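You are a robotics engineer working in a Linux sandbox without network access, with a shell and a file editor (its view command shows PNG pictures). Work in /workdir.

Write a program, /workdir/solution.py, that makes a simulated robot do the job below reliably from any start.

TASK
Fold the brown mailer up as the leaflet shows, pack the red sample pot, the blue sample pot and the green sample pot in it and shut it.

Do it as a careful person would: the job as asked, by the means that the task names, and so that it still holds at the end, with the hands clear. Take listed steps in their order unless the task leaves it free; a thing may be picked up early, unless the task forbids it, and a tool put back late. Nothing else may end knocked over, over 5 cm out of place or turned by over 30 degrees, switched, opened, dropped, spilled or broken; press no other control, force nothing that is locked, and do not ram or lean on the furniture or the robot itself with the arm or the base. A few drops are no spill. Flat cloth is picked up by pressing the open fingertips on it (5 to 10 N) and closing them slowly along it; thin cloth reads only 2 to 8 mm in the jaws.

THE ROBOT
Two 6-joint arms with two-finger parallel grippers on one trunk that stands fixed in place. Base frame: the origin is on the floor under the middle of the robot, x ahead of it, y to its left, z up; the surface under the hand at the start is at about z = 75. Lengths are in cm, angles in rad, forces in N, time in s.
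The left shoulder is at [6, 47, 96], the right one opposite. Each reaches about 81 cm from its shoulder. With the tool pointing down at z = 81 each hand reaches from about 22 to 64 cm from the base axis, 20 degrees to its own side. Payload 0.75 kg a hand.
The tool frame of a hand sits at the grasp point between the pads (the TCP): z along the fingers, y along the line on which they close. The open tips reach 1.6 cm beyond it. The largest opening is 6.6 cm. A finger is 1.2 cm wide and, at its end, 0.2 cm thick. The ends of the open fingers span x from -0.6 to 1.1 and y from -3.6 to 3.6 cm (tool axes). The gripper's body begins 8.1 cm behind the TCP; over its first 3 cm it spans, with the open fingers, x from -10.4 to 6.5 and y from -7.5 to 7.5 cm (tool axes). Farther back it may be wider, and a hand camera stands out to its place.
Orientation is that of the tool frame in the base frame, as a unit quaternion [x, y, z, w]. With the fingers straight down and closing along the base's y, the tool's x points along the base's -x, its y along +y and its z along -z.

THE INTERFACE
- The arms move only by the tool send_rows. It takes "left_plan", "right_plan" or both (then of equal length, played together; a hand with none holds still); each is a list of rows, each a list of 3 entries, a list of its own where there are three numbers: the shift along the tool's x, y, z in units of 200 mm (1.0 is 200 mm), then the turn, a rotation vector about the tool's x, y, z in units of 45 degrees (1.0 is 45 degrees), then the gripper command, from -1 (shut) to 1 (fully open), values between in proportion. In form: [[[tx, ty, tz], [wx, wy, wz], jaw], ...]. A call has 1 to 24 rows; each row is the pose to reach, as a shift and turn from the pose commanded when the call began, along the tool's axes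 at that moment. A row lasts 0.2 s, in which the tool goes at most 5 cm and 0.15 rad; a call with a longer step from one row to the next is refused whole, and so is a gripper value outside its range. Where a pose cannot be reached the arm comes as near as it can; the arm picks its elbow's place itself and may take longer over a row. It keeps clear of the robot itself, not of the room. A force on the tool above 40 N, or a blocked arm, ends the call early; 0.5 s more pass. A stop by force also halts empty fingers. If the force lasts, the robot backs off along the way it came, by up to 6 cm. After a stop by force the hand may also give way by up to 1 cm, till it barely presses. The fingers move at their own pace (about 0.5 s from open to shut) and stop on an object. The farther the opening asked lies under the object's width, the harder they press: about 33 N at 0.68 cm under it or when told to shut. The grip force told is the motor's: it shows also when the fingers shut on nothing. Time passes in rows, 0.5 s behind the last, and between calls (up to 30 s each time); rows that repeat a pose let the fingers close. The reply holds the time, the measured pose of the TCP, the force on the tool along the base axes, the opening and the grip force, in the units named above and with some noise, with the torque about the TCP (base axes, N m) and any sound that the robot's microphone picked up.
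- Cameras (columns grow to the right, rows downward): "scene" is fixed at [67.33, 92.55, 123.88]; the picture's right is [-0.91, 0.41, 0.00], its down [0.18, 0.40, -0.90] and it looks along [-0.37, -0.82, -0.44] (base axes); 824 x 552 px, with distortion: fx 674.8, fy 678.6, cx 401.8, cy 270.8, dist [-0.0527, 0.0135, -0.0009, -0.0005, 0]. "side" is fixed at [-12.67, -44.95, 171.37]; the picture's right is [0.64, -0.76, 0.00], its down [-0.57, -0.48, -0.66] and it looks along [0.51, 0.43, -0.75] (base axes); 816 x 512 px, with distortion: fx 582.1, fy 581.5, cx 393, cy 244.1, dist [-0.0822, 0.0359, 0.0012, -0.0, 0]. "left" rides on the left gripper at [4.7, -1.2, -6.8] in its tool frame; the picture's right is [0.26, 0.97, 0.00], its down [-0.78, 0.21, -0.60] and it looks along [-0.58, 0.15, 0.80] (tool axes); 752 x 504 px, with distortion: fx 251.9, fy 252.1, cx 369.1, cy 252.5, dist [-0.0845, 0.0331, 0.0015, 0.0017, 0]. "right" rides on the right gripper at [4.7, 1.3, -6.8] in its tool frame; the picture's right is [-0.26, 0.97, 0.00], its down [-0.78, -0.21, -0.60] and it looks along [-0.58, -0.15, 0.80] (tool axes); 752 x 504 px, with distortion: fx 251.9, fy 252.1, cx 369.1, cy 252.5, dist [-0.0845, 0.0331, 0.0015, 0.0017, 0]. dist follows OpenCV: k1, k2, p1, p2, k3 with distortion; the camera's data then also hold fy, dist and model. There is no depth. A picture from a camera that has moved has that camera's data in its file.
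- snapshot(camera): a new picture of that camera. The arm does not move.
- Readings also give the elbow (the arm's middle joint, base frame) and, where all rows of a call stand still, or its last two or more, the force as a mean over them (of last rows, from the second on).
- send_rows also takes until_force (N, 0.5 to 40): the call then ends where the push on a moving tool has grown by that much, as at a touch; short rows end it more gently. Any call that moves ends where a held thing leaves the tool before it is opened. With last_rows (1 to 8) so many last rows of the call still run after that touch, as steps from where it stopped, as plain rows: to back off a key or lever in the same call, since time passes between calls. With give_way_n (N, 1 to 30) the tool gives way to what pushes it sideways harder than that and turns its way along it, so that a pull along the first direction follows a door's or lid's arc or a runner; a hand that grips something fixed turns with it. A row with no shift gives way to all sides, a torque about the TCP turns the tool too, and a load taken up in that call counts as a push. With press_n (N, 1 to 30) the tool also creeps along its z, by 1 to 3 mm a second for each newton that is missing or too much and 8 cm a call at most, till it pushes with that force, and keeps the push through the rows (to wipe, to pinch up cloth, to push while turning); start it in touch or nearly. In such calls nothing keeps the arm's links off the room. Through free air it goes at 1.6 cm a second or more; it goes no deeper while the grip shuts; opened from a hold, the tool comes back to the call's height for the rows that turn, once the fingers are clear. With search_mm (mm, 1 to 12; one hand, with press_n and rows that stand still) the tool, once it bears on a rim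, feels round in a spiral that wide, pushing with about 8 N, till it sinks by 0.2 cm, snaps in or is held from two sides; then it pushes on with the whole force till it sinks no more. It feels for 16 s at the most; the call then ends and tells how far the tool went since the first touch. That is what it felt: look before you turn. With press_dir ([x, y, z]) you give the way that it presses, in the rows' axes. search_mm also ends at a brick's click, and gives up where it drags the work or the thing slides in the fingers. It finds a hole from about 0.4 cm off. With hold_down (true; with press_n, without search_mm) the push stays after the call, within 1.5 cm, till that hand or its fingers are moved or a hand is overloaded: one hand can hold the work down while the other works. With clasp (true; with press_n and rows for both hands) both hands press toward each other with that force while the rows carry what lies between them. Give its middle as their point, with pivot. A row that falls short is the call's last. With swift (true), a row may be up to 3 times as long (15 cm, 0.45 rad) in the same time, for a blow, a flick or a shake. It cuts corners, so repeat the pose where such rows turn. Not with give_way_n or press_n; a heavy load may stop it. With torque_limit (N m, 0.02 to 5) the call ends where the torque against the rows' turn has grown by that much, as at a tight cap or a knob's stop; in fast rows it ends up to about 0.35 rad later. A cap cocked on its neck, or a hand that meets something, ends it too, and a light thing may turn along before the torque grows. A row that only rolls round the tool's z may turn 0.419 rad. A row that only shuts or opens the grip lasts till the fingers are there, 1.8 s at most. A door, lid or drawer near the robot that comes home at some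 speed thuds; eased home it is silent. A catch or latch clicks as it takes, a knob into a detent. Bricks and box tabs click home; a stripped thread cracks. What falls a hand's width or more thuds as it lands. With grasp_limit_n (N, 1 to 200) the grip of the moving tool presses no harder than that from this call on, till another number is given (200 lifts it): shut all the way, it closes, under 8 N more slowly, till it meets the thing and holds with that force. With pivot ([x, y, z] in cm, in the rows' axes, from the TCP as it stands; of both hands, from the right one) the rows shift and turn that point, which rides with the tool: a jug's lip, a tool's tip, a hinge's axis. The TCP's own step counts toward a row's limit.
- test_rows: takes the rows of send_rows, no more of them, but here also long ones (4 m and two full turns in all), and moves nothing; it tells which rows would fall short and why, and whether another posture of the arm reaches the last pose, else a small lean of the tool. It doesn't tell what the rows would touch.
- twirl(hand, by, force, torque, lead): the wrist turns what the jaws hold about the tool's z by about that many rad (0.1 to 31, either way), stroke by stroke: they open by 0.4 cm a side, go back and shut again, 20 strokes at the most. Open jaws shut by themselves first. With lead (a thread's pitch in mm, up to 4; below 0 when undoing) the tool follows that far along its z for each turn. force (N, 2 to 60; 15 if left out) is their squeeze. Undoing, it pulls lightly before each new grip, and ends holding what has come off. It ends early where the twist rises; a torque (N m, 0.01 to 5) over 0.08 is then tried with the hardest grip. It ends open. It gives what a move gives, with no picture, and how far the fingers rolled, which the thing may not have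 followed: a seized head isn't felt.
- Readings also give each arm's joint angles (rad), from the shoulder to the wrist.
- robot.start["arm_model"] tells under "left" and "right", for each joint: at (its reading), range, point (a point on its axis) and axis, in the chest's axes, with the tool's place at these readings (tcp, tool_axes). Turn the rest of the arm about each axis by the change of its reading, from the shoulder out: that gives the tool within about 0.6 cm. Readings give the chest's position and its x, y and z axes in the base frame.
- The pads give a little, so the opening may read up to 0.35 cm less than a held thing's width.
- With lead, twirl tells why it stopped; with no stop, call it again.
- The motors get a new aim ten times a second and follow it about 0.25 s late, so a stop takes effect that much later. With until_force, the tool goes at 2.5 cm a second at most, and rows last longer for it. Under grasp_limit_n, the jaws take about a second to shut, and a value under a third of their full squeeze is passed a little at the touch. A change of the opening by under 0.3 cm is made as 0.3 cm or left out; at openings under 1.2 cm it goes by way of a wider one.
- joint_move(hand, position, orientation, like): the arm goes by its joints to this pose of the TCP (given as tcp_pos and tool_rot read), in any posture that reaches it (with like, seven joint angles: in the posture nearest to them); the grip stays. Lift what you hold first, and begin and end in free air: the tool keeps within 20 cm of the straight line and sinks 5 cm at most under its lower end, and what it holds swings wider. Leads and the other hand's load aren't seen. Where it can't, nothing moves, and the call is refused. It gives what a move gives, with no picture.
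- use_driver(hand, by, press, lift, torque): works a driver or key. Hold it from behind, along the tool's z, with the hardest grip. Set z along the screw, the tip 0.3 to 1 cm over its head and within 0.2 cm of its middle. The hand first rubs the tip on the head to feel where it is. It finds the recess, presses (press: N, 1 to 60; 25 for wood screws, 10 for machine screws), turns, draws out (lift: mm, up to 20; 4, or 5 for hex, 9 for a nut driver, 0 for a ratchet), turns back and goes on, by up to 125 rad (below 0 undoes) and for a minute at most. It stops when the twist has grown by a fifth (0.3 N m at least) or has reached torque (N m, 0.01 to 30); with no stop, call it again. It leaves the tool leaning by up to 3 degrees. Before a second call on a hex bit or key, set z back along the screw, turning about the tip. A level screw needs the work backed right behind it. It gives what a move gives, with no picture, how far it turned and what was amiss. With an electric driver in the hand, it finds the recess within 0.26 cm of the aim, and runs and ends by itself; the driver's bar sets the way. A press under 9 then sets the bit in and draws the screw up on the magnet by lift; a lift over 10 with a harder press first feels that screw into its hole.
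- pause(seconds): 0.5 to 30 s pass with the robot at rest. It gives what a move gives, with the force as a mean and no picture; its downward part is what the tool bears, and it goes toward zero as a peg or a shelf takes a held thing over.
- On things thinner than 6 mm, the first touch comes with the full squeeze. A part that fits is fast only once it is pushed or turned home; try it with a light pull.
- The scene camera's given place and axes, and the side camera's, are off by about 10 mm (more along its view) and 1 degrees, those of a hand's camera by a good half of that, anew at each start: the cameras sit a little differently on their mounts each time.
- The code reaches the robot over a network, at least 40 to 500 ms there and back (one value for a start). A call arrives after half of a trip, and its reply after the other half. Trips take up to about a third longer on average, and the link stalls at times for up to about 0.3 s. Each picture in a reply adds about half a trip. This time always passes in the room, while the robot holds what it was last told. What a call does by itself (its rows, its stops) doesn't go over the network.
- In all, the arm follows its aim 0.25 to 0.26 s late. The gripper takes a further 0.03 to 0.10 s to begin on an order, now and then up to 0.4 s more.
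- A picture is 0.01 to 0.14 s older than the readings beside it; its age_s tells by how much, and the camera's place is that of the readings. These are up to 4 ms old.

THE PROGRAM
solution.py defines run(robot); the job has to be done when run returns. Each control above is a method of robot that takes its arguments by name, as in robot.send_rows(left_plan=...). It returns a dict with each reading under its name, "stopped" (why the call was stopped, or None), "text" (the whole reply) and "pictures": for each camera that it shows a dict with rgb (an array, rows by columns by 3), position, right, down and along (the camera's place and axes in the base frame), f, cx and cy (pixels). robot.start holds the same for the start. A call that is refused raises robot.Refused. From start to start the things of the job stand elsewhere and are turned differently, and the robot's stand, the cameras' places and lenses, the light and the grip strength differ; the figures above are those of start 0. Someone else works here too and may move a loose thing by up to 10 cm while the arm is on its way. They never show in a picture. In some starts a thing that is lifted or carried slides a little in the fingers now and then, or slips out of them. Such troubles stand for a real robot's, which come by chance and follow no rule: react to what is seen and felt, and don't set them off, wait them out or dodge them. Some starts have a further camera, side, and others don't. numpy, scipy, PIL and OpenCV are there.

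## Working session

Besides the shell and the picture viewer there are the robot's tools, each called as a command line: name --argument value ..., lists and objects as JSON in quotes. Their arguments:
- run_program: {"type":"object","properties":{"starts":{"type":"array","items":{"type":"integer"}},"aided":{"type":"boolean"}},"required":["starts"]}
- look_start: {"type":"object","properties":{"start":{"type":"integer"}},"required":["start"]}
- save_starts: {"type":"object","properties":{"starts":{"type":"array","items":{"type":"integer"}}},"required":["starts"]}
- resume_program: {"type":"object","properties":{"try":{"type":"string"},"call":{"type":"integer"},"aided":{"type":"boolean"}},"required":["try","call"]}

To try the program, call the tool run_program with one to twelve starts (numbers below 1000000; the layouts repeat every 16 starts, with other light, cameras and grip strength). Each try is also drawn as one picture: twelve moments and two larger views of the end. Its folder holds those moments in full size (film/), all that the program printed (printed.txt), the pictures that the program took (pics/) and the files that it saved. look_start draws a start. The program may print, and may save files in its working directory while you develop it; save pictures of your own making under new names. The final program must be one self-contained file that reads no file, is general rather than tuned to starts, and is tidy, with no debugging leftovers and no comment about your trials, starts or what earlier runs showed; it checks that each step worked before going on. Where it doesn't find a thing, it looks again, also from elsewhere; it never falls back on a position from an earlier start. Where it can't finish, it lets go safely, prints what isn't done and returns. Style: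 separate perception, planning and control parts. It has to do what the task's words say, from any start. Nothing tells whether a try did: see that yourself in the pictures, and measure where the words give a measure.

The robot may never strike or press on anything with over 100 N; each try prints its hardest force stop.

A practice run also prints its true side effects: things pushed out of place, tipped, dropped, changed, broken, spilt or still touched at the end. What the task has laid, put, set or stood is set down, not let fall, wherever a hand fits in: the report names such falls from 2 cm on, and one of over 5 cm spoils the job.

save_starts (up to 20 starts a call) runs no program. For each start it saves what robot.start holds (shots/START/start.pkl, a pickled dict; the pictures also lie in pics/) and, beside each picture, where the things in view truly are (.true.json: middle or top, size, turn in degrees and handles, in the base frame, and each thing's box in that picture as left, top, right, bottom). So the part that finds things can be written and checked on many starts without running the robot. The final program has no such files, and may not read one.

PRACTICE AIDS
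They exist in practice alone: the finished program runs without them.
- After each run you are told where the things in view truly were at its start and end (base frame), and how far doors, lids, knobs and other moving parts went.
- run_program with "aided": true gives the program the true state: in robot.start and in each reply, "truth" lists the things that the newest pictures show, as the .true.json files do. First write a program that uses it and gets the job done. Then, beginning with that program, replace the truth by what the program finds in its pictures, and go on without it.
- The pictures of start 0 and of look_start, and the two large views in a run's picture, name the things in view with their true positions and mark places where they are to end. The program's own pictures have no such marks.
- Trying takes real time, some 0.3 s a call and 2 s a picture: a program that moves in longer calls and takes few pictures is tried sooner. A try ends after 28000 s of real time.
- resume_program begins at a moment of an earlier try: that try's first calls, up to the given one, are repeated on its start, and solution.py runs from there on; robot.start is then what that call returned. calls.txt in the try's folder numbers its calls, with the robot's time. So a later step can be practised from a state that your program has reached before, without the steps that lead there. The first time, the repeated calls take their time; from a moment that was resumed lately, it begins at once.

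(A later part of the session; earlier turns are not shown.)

```bash
cd /workdir && cat src/c_see.py; cat dev/ed.py; cat dev/dry.py; cat dev/evalv.py dev/looks.py
```

```text
# ======================================================================================
# Perception
# ======================================================================================

def sample(image, pixels):
    flat = pixels.reshape(-1, 2).astype(np.float32)
    padded = np.zeros((-(-len(flat) // 1024) * 1024 or 1024, 2), np.float32)
    padded[:len(flat)] = flat
    values = cv2.remap(np.asarray(image, np.float32), padded.reshape(-1, 1024, 2), None, cv2.INTER_LINEAR)
    return values.reshape(len(padded), *image.shape[2:])[:len(flat)].reshape(*pixels.shape[:-1], *image.shape[2:])


class View:
    """An undistorted, white-balanced picture with its camera's pose."""

    def __init__(self, picture):
        self.focal = np.array([picture["f"], picture.get("fy", picture["f"])])
        self.centre = np.array([picture["cx"], picture["cy"]])
        U, _, V = np.linalg.svd(np.c_[picture["right"], picture["down"], picture["along"]])
        self.camera = pose(U @ V, picture["position"])
        K = np.array([[self.focal[0], 0, self.centre[0]], [0, self.focal[1], self.centre[1]], [0, 0, 1]])
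        lens = np.array(picture.get("dist", np.zeros(5)), float)
        rgb = cv2.undistort(np.ascontiguousarray(picture["rgb"]), K, lens)
        self.shape = rgb.shape[:2]
        seen = cv2.undistort(np.full(self.shape, 255, np.uint8), K, lens)
        self.valid = cv2.erode(seen, np.ones((3, 3), np.uint8), borderValue=0) > 250
        smooth = cv2.GaussianBlur(rgb.astype(np.float32), (0, 0), 0.8)
        light = smooth.mean(2)
        tint = smooth / (light[..., None] + 1)
        grey = ((light > np.percentile(light, 40)) & (light < 245) & self.valid
                & (np.abs(tint[..., 0] - tint[..., 2]) < 0.25))
        self.rgb = smooth / np.median(tint[grey], 0)
        red, green, blue = self.rgb.transpose(2, 0, 1)
        self.light = self.rgb.mean(2)
        self.slope = np.stack(np.gradient(np.log(self.light + 10))[::-1], -1)
        self.amber = red - blue
        self.warmth = self.amber / (red + blue + 12)
        hue = (red - green) / np.maximum(self.amber, 1)
        self.card = (self.warmth > 0.085) & (hue > 0.2) & (hue < 0.8) & self.valid
        self.white = 1.25 * np.median(self.light[self.card]) if self.card.sum() > 3000 else np.median(self.light[grey])
        self.bare = (self.warmth < 0.05) & (self.light > 0.45 * self.white) & self.valid

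    def hide(self, balls):
        """Where the robot is in the way, the picture tells nothing of what lies behind."""
        pixels = np.stack(np.meshgrid(*(np.arange(2, size, 4) for size in self.shape[::-1])), -1)
        points = self.on_plane(pixels.reshape(-1, 2), TABLE)
        hidden = out_of_sight(self.camera[:3, 3], points, balls) & (apply(inverse(self.camera), points)[:, 2] > 0)
        hidden = cv2.dilate(hidden.reshape(pixels.shape[:2]).astype(np.uint8), np.ones((3, 3), np.uint8))
        self.bare &= cv2.resize(hidden, self.shape[::-1], interpolation=cv2.INTER_NEAREST) == 0
        return self

    def project(self, points, camera=None):
        local = apply(inverse(self.camera if camera is None else camera), points)
        return local[..., :2] / np.maximum(local[..., 2:], 1e-3) * self.focal + self.centre

    def on_plane(self, pixels, z):
        pixels = np.asarray(pixels, float)
        rays = np.concatenate([(pixels - self.centre) / self.focal, np.ones_like(pixels[..., :1])], -1)
        rays = rays @ self.camera[:3, :3].T
        return self.camera[:3, 3] + rays * (z - self.camera[2, 3]) / rays[..., 2:]

    def pixel_rate(self, points, normals, camera):
        """How fast the pixels move along their normals as the points move."""
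        local = apply(inverse(camera), points)
        rate = normals * self.focal / local[:, 2:]
        return np.c_[rate, -(rate * local[:, :2]).sum(1) / local[:, 2]] @ camera[:3, :3].T

    def normals(self, points, tangents, camera):
        """Pixels of points on an edge, the edge's normals there and its length in pixels per cm."""
        pixels = self.project(points, camera)
        along = (self.project(points + 0.05 * tangents, camera) - pixels) / 0.05
        size = np.linalg.norm(along, axis=1) + 1e-9
        return pixels, along[:, ::-1] * [1, -1] / size[:, None], size


def profiles(pixels, normals, reach):
    """Offsets, and the pixels at these offsets along each normal."""
    offsets = np.arange(-reach - 3, reach + 4.0)
    return offsets, pixels[:, None] + offsets[:, None] * normals[:, None]


def step_position(values, offsets, best):
    """Where exactly each profile rises, round its best index."""
    window = values[np.arange(len(values))[:, None], best[:, None] + np.arange(7)]
    rise = np.maximum(np.diff(window), 0) ** 2
    return offsets[best] + 0.5 + (rise * np.arange(6)).sum(1) / (rise.sum(1) + 1e-9)


def robust_step(jacobian, errors, prior, sigmas, reach):
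    """One damped step of a fit that shrugs off wrong edges; also gives the fit's information."""
    step, damping = np.zeros(len(sigmas)), np.diag(1 / sigmas ** 2)
    for i in range(6):
        scale = max(0.6, reach / (3 + 2 * i))
        weights = 1 / (1 + ((errors - jacobian @ step) / scale) ** 2) / scale ** 2 / 6
        information = jacobian.T @ (weights[:, None] * jacobian) + damping
        step = np.linalg.solve(information, jacobian.T @ (weights * errors) - damping @ prior)
    return step, information


def sigmas_of(cm, degrees):
    return np.r_[np.broadcast_to(cm, 3), np.radians(np.broadcast_to(degrees, 3))]


# ---- the hand cameras on their mounts

def finger_edges(view, mount, width):
    """Points on the fingertips' outline (tip frame), their pixels and outward normals."""
    points, tangents, inside = [], [], []
    for finger in (1, -1):
        near, far = np.array([0.5, finger * width / 2, 0]), np.array([-0.5, finger * width / 2, 0])
        outer = near + [0, finger * 0.15, 0]
        outer_way, far_way = np.array([0.21, finger * 0.411, -1]), np.array([-0.339, finger * 0.088, -1])
        for start, way, shares in ((outer, outer_way, np.linspace(0.2, 3, 12)), (far, far_way, np.linspace(0.2, 3, 12)),
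                                   (far, near - far, np.linspace(0.15, 0.85, 8))):
            points += [start + way * share for share in shares]
            tangents += [way] * len(shares)
            inside += [(outer + far + outer_way + far_way) / 2] * len(shares)
    pixels, normals, _ = view.normals(np.array(points), np.array(tangents), mount)
    outward = np.sign(((pixels - view.project(inside, mount)) * normals).sum(1))
    return np.array(points), pixels, normals * outward[:, None]


def find_mount(view, nominal, width):
    """The camera's pose in the tip frame, from the open fingers in its picture; None if they don't show."""
    points, _, normals = finger_edges(view, nominal, width)
    steps = np.arange(-1.8, 1.81, 0.2)
    shifts = np.stack(np.meshgrid(steps, steps, steps), -1).reshape(-1, 3)
    pixels = view.project(points[None] - shifts[:, None], nominal)
    log_red = np.log(cv2.GaussianBlur(view.rgb[..., 0], (0, 0), 1.5) + 10)
    contrast = np.clip(sample(log_red, pixels + 4 * normals) - sample(log_red, pixels - 4 * normals), -0.5, 0.5)
    mount = shifted(nominal, shifts[np.argmax(contrast.mean(1) - 0.01 * (shifts ** 2).sum(1))])
    for reach in (8, 5, 3, 3):
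        points, pixels, normals = finger_edges(view, mount, width)
        offsets, line = profiles(pixels, normals, reach)
        red = sample(view.rgb[..., 0], line)
        rise = (red[:, 4:-2] - red[:, 2:-4]) / (red[:, 4:-2] + red[:, 2:-4] + 10)
        errors, found = step_position(red, offsets, rise.argmax(1)), rise.max(1) > 0.1
        rate = view.pixel_rate(points, normals, mount)
        jacobian = -np.c_[rate, np.cross(points - mount[:3, 3], rate)]
        step, _ = robust_step(jacobian[found], errors[found], difference(mount, nominal), sigmas_of(0.6, 0.5), reach)
        mount = nudged(mount, step)
    return mount if np.mean(found & (np.abs(errors) < 1)) > 0.6 else None


# ---- the mailer

def in_front(corners, near=0.8):
    """The part of a polygon (camera frame) that lies before the lens."""
    kept = []
    for a, b in zip(corners, np.roll(corners, -1, 0)):
        if a[2] > near:
            kept.append(a)
        if (a[2] > near) != (b[2] > near):
            kept.append(a + (b - a) * (near - a[2]) / (b[2] - a[2]))
    return np.array(kept)


def silhouette(view, mailer, camera):
    mask, to_camera = np.zeros(view.shape, np.uint8), inverse(camera)
    for name, panel in PANELS.items():
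        for z in (-CARD / 2, 0, CARD / 2):
            corners = in_front(apply(to_camera @ mailer.frames[name], at_height(panel.corners, z)))
            if len(corners) > 2:
                cv2.fillPoly(mask, [np.round(view.project(corners, np.eye(4)) * 8).astype(np.int32)], 1, 8, 3)
    return cv2.morphologyEx(mask, cv2.MORPH_CLOSE, np.ones((3, 3), np.uint8))


RIM_OWNERS = np.concatenate([[name] * len(panel.rim) for name, panel in PANELS.items()])
RIM_CARRIERS = {hinge: np.array([carried_by(hinge, name) for name in RIM_OWNERS]) for hinge in PANELS}


def outline(view, mailer, camera):
    """The model's rim points on its silhouette: their indices, places, pixels and outward normals."""
    mask = silhouette(view, mailer, camera).astype(np.float32)
    points = np.vstack([apply(mailer.frames[name], panel.rim) for name, panel in PANELS.items()])
    tangents = np.vstack([panel.along @ mailer.frames[name][:3, :3].T for name, panel in PANELS.items()])
    pixels, normals, size = view.normals(points, tangents, camera)
    ahead, behind = sample(mask, pixels + 2.5 * normals), sample(mask, pixels - 2.5 * normals)
    normals[ahead > behind] *= -1
    twins = pixels.reshape(-1, 2, 2)[:, ::-1].reshape(-1, 2)
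    depth = apply(inverse(camera), points)[:, 2]
    keep = ((np.abs(ahead - behind) > 0.9) & (((pixels - twins) * normals).sum(1) >= 0) & (depth > 2)
            & (pixels > 3).all(1) & (pixels < np.array(view.shape[::-1]) - 4).all(1)
            & (size * depth / view.focal[0] > 0.24))
    return np.flatnonzero(keep), points[keep], pixels[keep], normals[keep]


def card_edges(view, pixels, normals, reach):
    """How far along each normal the brown ends against a bare background, and whether it does."""
    offsets, line = profiles(pixels, normals, reach)
    amber, card, warmth, light, valid = (sample(image, line) for image in
                                         (view.amber, view.card, view.warmth, view.light, view.valid))
    drop = (amber[:, 2:-4] - amber[:, 4:-2]) / np.maximum(amber[:, :-6], 4)
    good = ((card[:, :-6] > 0.5) & (warmth[:, 6:] < 0.5 * warmth[:, :-6]) & (valid[:, 6:] > 0.99)
            & (light[:, 6:] > 0.33 * view.white) & (drop > 0.2))
    best = np.argmax(np.where(good, np.minimum(drop, 0.6) - 0.25 * np.abs(offsets[3:-3]) / reach, -9), 1)
    return step_position(-amber, offsets, best), good.any(1)


STANDING = sigmas_of([5, 5, 0.02], [0.1, 0.1, 15])
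HELD = sigmas_of([1, 1, 0.5], 3)
FIXED = sigmas_of(0.001, 0.001)
KNOWN_CAMERA, LOOSE_CAMERA = sigmas_of(0.08, 0.3), sigmas_of(3, 10)
Fit = namedtuple("Fit", "mailer cameras match edges spread")


def fit_mailer(views, guess, hinges=None, freedom=STANDING, camera_slack=KNOWN_CAMERA,
               reaches=(25, 20, 12, 8, 5, 3, 3)):
    """Fits the model's outline to the pictures; hinges maps the free creases to how unsure they are."""
    hinges = hinges or {}
    mailer, cameras, own = guess, [view.camera for view in views], 6 + len(hinges)
    sigmas = np.r_[freedom, list(hinges.values()), np.tile(camera_slack, len(views))]
    for reach in reaches:
        jacobians, errors, hits = [], [], 0
        for i, (view, camera) in enumerate(zip(views, cameras)):
            index, points, pixels, normals = outline(view, mailer, camera)
            error, found = card_edges(view, pixels, normals, reach)
            rate = view.pixel_rate(points, normals, camera)
            J = np.zeros((len(points), len(sigmas)))
            J[:, :6] = np.c_[rate, np.cross(points - mailer.place[:3, 3], rate)]
            for k, name in enumerate(hinges):
                frame, panel = mailer.frames[name], PANELS[name]
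                swing = np.cross(frame[:3, :3] @ panel.axis, points - apply(frame, panel.hinge))
                J[:, 6 + k] = np.radians((rate * swing).sum(1)) * RIM_CARRIERS[name][index]
            J[:, own + 6 * i:own + 6 * i + 6] = -np.c_[rate, np.cross(points - camera[:3, 3], rate)]
            jacobians.append(J[found])
            errors.append(error[found])
            hits += np.sum(found & (np.abs(error) < 1.5))
        prior = np.r_[difference(mailer.place, guess.place), [mailer.angles[n] - guess.angles[n] for n in hinges],
                      np.ravel([difference(camera, view.camera) for camera, view in zip(cameras, views)])]
        step, information = robust_step(np.vstack(jacobians), np.concatenate(errors), prior, sigmas, reach)
        mailer = Mailer(nudged(mailer.place, step[:6]),
                        mailer.angles | {name: np.clip(mailer.angles[name] + step[6 + k], *crease_range(name))
                                         for k, name in enumerate(hinges)})
        cameras = [nudged(camera, change) for camera, change in zip(cameras, step[own:].reshape(-1, 6))]
    spread = np.sqrt(np.diag(np.linalg.inv(information)))
    match = min(agreement(view, mailer, camera) for view, camera in zip(views, cameras))
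    return Fit(mailer, cameras, match, hits, dict(zip(hinges, spread[6:])) | {"place": spread[:3].max()})


def agreement(view, mailer, camera):
    """The share of the model's silhouette, and of the card close round it, on which the picture agrees."""
    mask = silhouette(view, mailer, camera)
    outside = cv2.distanceTransform(1 - mask, cv2.DIST_L2, 3)
    core = cv2.erode(mask, np.ones((5, 5), np.uint8))
    label = in_front(apply(inverse(camera) @ mailer.frames["lid"], at_height(LABEL, 0)))
    if len(label) > 2 and apply(inverse(mailer.frames["lid"]), camera[:3, 3])[2] < 0:
        cv2.fillPoly(core, [np.round(view.project(label, np.eye(4))).astype(np.int32)], 0)
    core = core > 0
    right = np.sum(core & view.card)
    return right / (right + np.sum(core & view.bare) + np.sum(view.card & (outside > 2.5) & (outside < 15)) + 1)


def free_edges():
    """For each panel: points on its cut edges, the edges' directions, and points a little inside of them."""
    outlines, edges = [np.float32(panel.corners) for panel in PANELS.values()], {}
    for name, panel in PANELS.items():
        points, along = panel.rim[::2] * [1, 1, 0], panel.along[::2]
        inward = np.cross(along, UP)
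        inward *= np.sign(((panel.fill.mean(0) - points) * inward).sum(1, keepdims=True))
        free = [all(cv2.pointPolygonTest(outline, tuple(p[:2]), False) < 0 for outline in outlines)
                for p in points - 0.1 * inward]
        edges[name] = np.array([points, along, points + 0.4 * inward])[:, free]
    return edges


FREE_EDGES = free_edges()
< truncated lines 268-316 >
...0)
        return edge_support(view, mailer.folded(shape), camera, names) - min(0.1 * change, 1.0 + 0.01 * change)
    return mailer.folded(max([{}, *shapes], key=merit))


def scan_creases(view, mailer, camera, hinges):
    """Tries all angles of these creases in turn, which also finds panels that stand in front of other card."""
    for name in filter(hinges.__contains__, PANELS):
        side, angles = -1 if name.startswith("right") else 1, np.arange(*crease_range(name), 2.0)
        if name.endswith("outer"):
            shapes, names = [strip_shape(side, a, a + np.diff(mailer.strip(side))[0]) for a in angles], [name]
        elif name.endswith("inner"):
            outer = mailer.strip(side)[0]
            shapes, names = [strip_shape(side, outer, outer + bend) for bend in range(0, 181, 3)], [name]
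        else:
            shapes, names = [{name: a} for a in angles], [part for part in PANELS if carried_by(name, part)]
        if not name.endswith("top"):
            mailer = best_shown(view, mailer, camera, shapes, names)
    return mailer


def recognise(view, guesses, hinges, freedom):
    """The best fit from any of the guesses; where none is good, it is sought farther off and with looser creases."""
    def refined(guess, hinges):
        fit = fit_mailer([view], guess, hinges, freedom)
        scanned = scan_creases(view, fit.mailer, fit.cameras[0], hinges)
        again = fit_mailer([view], scanned, dict.fromkeys(hinges, 2), freedom, reaches=(8, 5, 3, 3))
        return again if again.match > fit.match - 0.005 else fit

    def best(fits):
        return max(fits, key=lambda fit: fit.match + 0.0005 * edge_support(view, fit.mailer, fit.cameras[0], PANELS)
                   + 0.002 * (fit is fits[0]))
    fit = best([refined(guess, hinges) for guess in guesses])
    if fit.match < 0.97:
        moved = [search_mailer(view, guess, span=14, turn=40, step=1.25) for guess in guesses]
        fit = best([fit, *(refined(guess, hinges) for guess in moved)])
    if fit.match < 0.97:
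        loose = {name: 8 for name in PANELS if name in ("front", "lid", "tuck") or name.endswith(("ear", "wing"))}
        fit = best([fit, refined(fit.mailer, loose | hinges)])
    return fit


def locate_camera(view, blank):
    """The pose of a hand's camera in the flat blank's frame, or None where the blank doesn't show well."""
    for span in (0, 5, 12):
        seen = search_mailer(view, blank, span, turn=2 * span, step=1.25)
        fit = fit_mailer([view], seen, freedom=FIXED, camera_slack=LOOSE_CAMERA,
                         reaches=(40, 40, 30, 20, 12, 8, 5, 3, 3, 3))
        if fit.match > 0.96 and fit.edges > 100:
            return inverse(seen.place) @ fit.cameras[0]
    return None


def fit_offsets(arms, shots, guess):
    """The joints' zero offsets and the blank's place, from (hand, joint readings, tip pose on the blank).

    Also gives how badly each shot fits: about 1 for a good one."""
    def misfits(x):
        place, rows = on_table(*x[12:]), []
        for name, readings, tip in shots:
            i = 6 * HANDS.index(name)
            change = difference(arms[name].forward(readings + x[i:i + 6]) @ inverse(tip), place)
            rows.append(change / sigmas_of(0.1, 0.4))
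        return np.array(rows)
    x = least_squares(lambda x: np.r_[misfits(x).ravel(), x[:12] / 0.05],
                      np.r_[np.zeros(12), guess[:2, 3], heading_of(guess)], loss="soft_l1").x
    return dict(zip(HANDS, x[:12].reshape(2, 6))), on_table(*x[12:]), np.sqrt((misfits(x) ** 2).mean(1))


# ---- the pots and their board

def top_view(view, centre, z, half, step):
    """The picture as it would look from straight above on the plane at z, and the place of each pixel."""
    steps = np.arange(-half, half + step / 2, step)
    grid = np.stack([*np.meshgrid(centre[0] + steps, centre[1] + steps), np.full((len(steps),) * 2, z)], -1)
    return sample(view.rgb * view.valid[..., None], view.project(grid)), grid


def colourfulness(rgb, colour):
    channel = ("red", "green", "blue").index(colour)
    others = np.delete(rgb, channel, -1)
    rival = others.max(-1) if colour != "red" else others[..., 0] + 2 * np.maximum(others[..., 0] - others[..., 1], 0)
    return (rgb[..., channel] - rival) / (rgb[..., channel] + 25)


def find_pot(view, colour, near, z, half=22):
    """The middle of the lid, at height z, that has a white label in a ring of this colour; or None."""
    step = 0.1
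    rgb, grid = top_view(view, near, z, half, step)
    tint = np.minimum(cv2.GaussianBlur(colourfulness(rgb, colour), (0, 0), 1), 0.3)
    ring = [np.roll(tint, np.round(np.multiply(cos_sin(a), 1.62 / step)).astype(int), (0, 1)) for a in range(0, 360, 24)]
    paleness = cv2.GaussianBlur(rgb.min(2) / (rgb.max(2) + 15), (0, 0), 0.5 / step)
    score = np.sort(ring, 0)[2:8].mean(0) * (paleness > 0.65) * (cv2.GaussianBlur(rgb.min(2), (0, 0), 5) > 0.4 * view.white)
    if score.max() < 0.08:
        return None
    centre = grid.reshape(-1, 3)[score.argmax()]
    ways = at_height(np.transpose(cos_sin(np.arange(0, 360, 10))), 0)
    radii = np.arange(0.7, 1.9, 0.03)
    for _ in range(3):
        white = sample(view.rgb.min(2), view.project(centre + radii[None, :, None] * ways[:, None]))
        edge = radii[4:-4][np.argmax(white[:, :-8] - white[:, 8:], 1)]
        circle = least_squares(lambda x: edge - x[2] - ways[:, :2] @ x[:2], [0, 0, 1.3], loss="cauchy", f_scale=0.06).x
        centre = centre + [*circle[:2], 0]
    return centre if 1.0 < circle[2] < 1.7 else None


def find_board(view, pots):
    """The corners of the blue board under the pots, or None."""
    step = 0.25
    rgb, grid = top_view(view, np.mean(pots, 0), TABLE + BOARD, 24, step)
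    blue = cv2.morphologyEx((colourfulness(rgb, "blue") > 0.11).astype(np.uint8), cv2.MORPH_OPEN, np.ones((3, 3)))
    count, labels = cv2.connectedComponents(cv2.morphologyEx(blue, cv2.MORPH_CLOSE, np.ones((9, 9))))
    close = np.min([np.linalg.norm(grid[..., :2] - pot[:2], axis=2) for pot in pots], 0) < 4.5
    votes = np.bincount(labels[close], minlength=count)[1:]
    if not votes.any():
        return None
    centre, size, angle = cv2.minAreaRect(grid[labels == 1 + votes.argmax()][:, :2].astype(np.float32))
    return cv2.boxPoints((centre, np.add(size, 1.0), angle)) if 7 < min(size) < 14 and 19 < max(size) < 30 else None
"""tiny edit helpers for the src files"""
import glob
def find(t):
    c=[(p,open(p).read()) for p in sorted(glob.glob('/workdir/src/*.py'))]; c=[(p,s) for p,s in c if t in s]
    assert len(c)==1 and c[0][1].count(t)==1,(t,[(p,s.count(t)) for p,s in c]); return c[0]
def rep(a,b):
    p,s=find(a); open(p,'w').write(s.replace(a,b))
def span(s,head):
    i=s.index(head); i=s.rfind('\n',0,i)+1; ind=len(s[i:])-len(s[i:].lstrip(' ')); j=s.index('\n',i)+1; end=j
    while j<len(s):
        k=s.find('\n',j); k=len(s) if k<0 else k+1; l=s[j:k]
        if l.strip():
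            if len(l)-len(l.lstrip(' '))<=ind: break
            end=k
        j=k
    return i,end
def fn(head,new):
    """replaces the def that starts with head"""
    p,s=find(head); i,j=span(s,head); open(p,'w').write(s[:i]+new.strip('\n')+'\n'+s[j:])
def drop(head):
    p,s=find(head); i,j=span(s,head); open(p,'w').write(s[:i]+s[j:].lstrip('\n'))
def after(head,new):
    p,s=find(head); i,j=span(s,head); gap='\n' if new.strip('\n').startswith(' ') else '\n\n'; open(p,'w').write(s[:j]+gap+new.strip('\n')+'\n'+s[j:])
def show(*heads):
    for head in heads: p,s=find(head); i,j=span(s,head); print(s[i:j])
"""kinematic dry run of the whole job: python3 dev/dry.py seed layouts..."""
import sys,traceback; sys.path.insert(0,'/workdir/tmp')
from p1 import *
import job
S={}
def caller(n=2):
    f=sys._getframe(n); out=[]
    while f and len(out)<3:
        if f.f_code.co_filename.endswith('job.py') and f.f_code.co_name not in('follow','change','shift','play','attempt'): out.append(f.f_code.co_name)
        f=f.f_back
    return '<'.join(out)
def setq(h,q,w=None):
    h.link.reply[h.name+'_joint angles']=list(np.insert(q-h.offsets,2,0))
    if w is not None: h.link.reply[h.name+'_grip_width']=w
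def audit(h,q,w):
    j=S['j']; b=h.arm.balls(q,w); R=j.room
    g={'arms':R.ball_gap(b,R.other(h).balls()),'plat':platform_gap(b),'table':(b[:,2]-b[:,3]-TABLE)[b[:,3]>1].min(),'lim':10*h.within_limits(q),'far':72-np.max(b[:,0]+b[:,3])}
    for k,v in g.items():
        if v<0.0:
            key=(k,h.name[0],caller(3)); S['bad'][key]=min(S['bad'].get(key,9),round(float(v),1))
def play(h,ways,**k):
    st=(h.q,h.loaded,h.way,h.drift); h.targets(ways); h.q,h.loaded,h.way,h.drift=st
    for i,w in enumerate(ways):
        h.aim(w)
        if i%2==0: audit(h,h.q,w.width)
    S['t']+=0.2*len(ways)+0.7
    w=ways[-1].width
    if w<0.05: w=3.7 if 'pot' in caller() else 0.5 if 'wing' in caller() else 0.2
    setq(h,h.q,w)
def jump(h,q):
    S['t']+=2.5; h.q=h.loaded=q; h.way=Way(h.arm.forward(q),h.way.width); setq(h,q)
job.Hand.play=play; job.Hand.jump=jump
def wait(l,s): S['t']+=s
job.Link.wait=wait
job.Hand.touch_down=lambda h,d,f: h.shift(-UP*d,push=-UP*f)
job.Job.view=lambda j,h: None
job.Job.spot_pot=lambda j,v,c,n,h: True
job.Job.mailer_stays=lambda j,h: True
job.find_board=lambda v,p: S['board']
def recog(view,guesses,hinges,freedom):
    m=guesses[0]; c=S['rng']; k=S.pop('err',0.3)
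    a=m.angles|{n:m.angles[n]+c.normal()*2 for n in hinges if 'ear' in n or 'outer' in n or 'inner' in n}
    p=nudged(m.place,np.r_[c.normal(size=2)*k,0,0,0,c.normal()*0.04*k])
    return Fit(Mailer(p,a),[],1,200,{})
job.recognise=recog
def calibrate(j):
    for h in j.hands.values(): j.park(h)
    for h in (j.right,j.left):
        options=j.room.viewpoints(h,j.mailer.points()[::20],(-150,50) if h is j.left else (0,130),(0,50),(26,34),80)
        for q in telling_postures(h,options,j.mailer.point(4,0,0),5): j.travel(h,q)
        j.park(h)
    for h in j.hands.values(): h.calibrate(np.radians(S['rng'].normal(size=6)*[1.2,0.7,0.7,3,1.5,3]))
    j.room.pots,j.room.board={},None
job.Job.calibrate=calibrate
_fp=job.Job.find_pots
def fp(j):
    if not j.room.pots: j.room.pots=dict(S['pots'])
    _fp(j)
job.Job.find_pots=fp
_drag=job.Job.drag
def drag(j,g):
    p=j.mailer.place; _drag(j,g); S['err']=0.04*apart(p,j.mailer.place)[0]+0.1; S['n']+='d'
job.Job.drag=drag
_tow=job.Job.tow
def tow(j,g): _tow(j,g); S['n']+='t'; S['err']=0.2
job.Job.tow=tow
_roll=job.Job.roll_strip
def roll(j,s): _roll(j,s); j.link.clicks+=2*(S['rng'].uniform()<0.5)
job.Job.roll_strip=roll
_press=job.Job.press_strip
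def press(j,s): j.link.clicks+=2; _press(j,s)
job.Job.press_strip=press
_begin=job.Job.begin
def begin(j,h,*paths):
    try: return _begin(j,h,*paths)
    except Trouble as e:
        if os.environ.get('WHY') and 'no room' in str(e):
            print('WHY',caller(),xyh(j.mailer.place))
            for p in paths: why(j.room,h,p,j.room.other(h).balls()); print('   -')
        raise
job.Job.begin=begin
def dry(i,seed):
    j=mk(i); j.link.reply=dict(j.link.reply); S.update(j=j,bad={},t=0,n='',rng=np.random.default_rng(seed*100+i),pots=dict(j.room.pots),board=j.room.board); j.room.pots={}; j.room.board=None
    out=[]; t0=time.process_time()
    for k,(name,step) in enumerate(j.steps()):
        for count in range(int(os.environ.get('TRIES',3))):
            try:
                if count and j.room.board is not None: j.look(j.left); j.find_pots()
                step(); break
            except Trouble as e:
                tb=traceback.extract_tb(e.__traceback__); out.append(f'  s{k} {e} '+'>'.join(t.name for t in tb[1:-1])+f' at {xyh(j.mailer.place).round(0)}')
                pickle.dump(j,open(f'/workdir/tmp/dry{i}.pkl','wb')) if len(out)==1 else None
                j.clear_hands()
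        else: out.append('  GAVE UP'); break
    print(i,f"t={S['t']:.0f} cpu={time.process_time()-t0:.0f}",S['n'],' '.join(f'{k[0]}/{k[1]}/{k[2]}:{v}' for k,v in S['bad'].items()),*('\n'+o for o in out),flush=True)
if __name__=='__main__':
    for i in map(int,sys.argv[2:]): dry(i,int(sys.argv[1]))
"""re-runs recognise on saved looks: python3 dev/evalv.py pattern..."""
import sys; sys.path.insert(0,'/workdir/dev')
import os; os.environ['OMP_NUM_THREADS']=os.environ['OPENBLAS_NUM_THREADS']='1'
from looks import *
from multiprocessing import Pool
cv2.setNumThreads(1)
def key(A): 
    K={n:A.get(n,0) for n in PANELS if not n.endswith(('top','inner'))}
    for s in SIDE_NAMES.values(): K[s+' bend']=A.get(s+' top',0)+A.get(s+' inner',0)
    return K
def one(k):
    try: v,g,hi,fr=load(k)
    except Exception as e: return None
    t=time.time(); f=recognise(v,g,hi,fr); a,b=key(f.mailer.angles),key(k['true'])
    bad={n:(round(a[n]),round(b[n])) for n in a if abs(a[n]-b[n])>(6 if n in('front','back') else 14) and (n in hi or n.replace('bend','top') in hi)}
    d=np.linalg.norm(f.mailer.place[:2,3]-k['centre'][:2])
    return k['name'],k['match'],f.match,bad,d,time.time()-t
if __name__=='__main__':
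    L=[k for p in sys.argv[1:] for k in looks(p)]
    R=[r for r in Pool(2).map(one,L,4) if r]
    for n,m0,m,bad,d,t in R:
        if bad or m<0.96 or d>1.3: print(n,m0,'%.2f'%m,bad,'d%.1f'%d)
    print(len(R),'mean time',np.mean([r[-1] for r in R]).round(2),'max',np.max([r[-1] for r in R]).round(1))
"""the saved looks with their truth"""
import sys,re; sys.path.insert(0,'/workdir/dev')
from dv import *
SHORT={(''.join(x[0] for x in k.split()) if ' ' in k else k):k for k in PANELS}
def parse(s): return {SHORT[k]:float(v) for k,v in re.findall(r'(\w+)=(-?\d+)',s) if k in SHORT}
def looks(pattern):
    out=[]
    for f in sorted(glob.glob(f'/workdir/runs/{pattern}/log.txt')):
        d=os.path.dirname(f)
        for l in open(f):
            m=re.search(r'look#(\d+) m=(\S+) e=(\d+) \[(.*?)\].*?\](.*)\| TRUE \[(.*?)\] (\S+) tilt(\S+)(.*)',l)
            if m and os.path.exists(p:=f'{d}/look{int(m[1]):03d}.pkl'):
                out.append(dict(name=f'{os.path.basename(d)}#{m[1]}',path=p,match=float(m[2]),fit=parse(m[5]),true=parse(m[9]),centre=eval(m[6]),heading=float(m[7]),tilt=float(m[8])))
    return out
def load(k):
    view,(guesses,hinges,freedom)=pickle.load(open(k['path'],'rb')); return view,guesses,hinges,freedom
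def angs(A): return ' '.join(f'{s}={A[k]:.0f}' for s,k in SHORT.items() if abs(A.get(k,0))>1.4)
_load=load
def load(k):
    r=_load(k); v=r[0]; v.slope=np.stack(np.gradient(np.log(v.light+10))[::-1],-1); return r
def byname(n): return next(k for k in looks(n.split('_')[0]+'*') if k['name']==n)
def crop(v,m,im,w=400,h=300):
    c=v.project(m.point(0,0,3)).astype(int); x0=int(np.clip(c[0]-w/2,0,752-w)); y0=int(np.clip(c[1]-h/2,0,504-h)); return im[y0:y0+h,x0:x0+w]
def show(names,cols=3,width=560):
    ims=[]
    for n in names:
        k=byname(n); v,g,hi,fr=load(k); f=recognise(v,g,hi,fr); print(n,'%.3f'%f.match,'guess',angs(g[0].angles),'| fit',angs(f.mailer.angles),'| true',angs(k['true']))
        ims.append(crop(v,f.mailer,draw(v,f.mailer,f.cameras[0])))
    montage(ims,cols,width)
```

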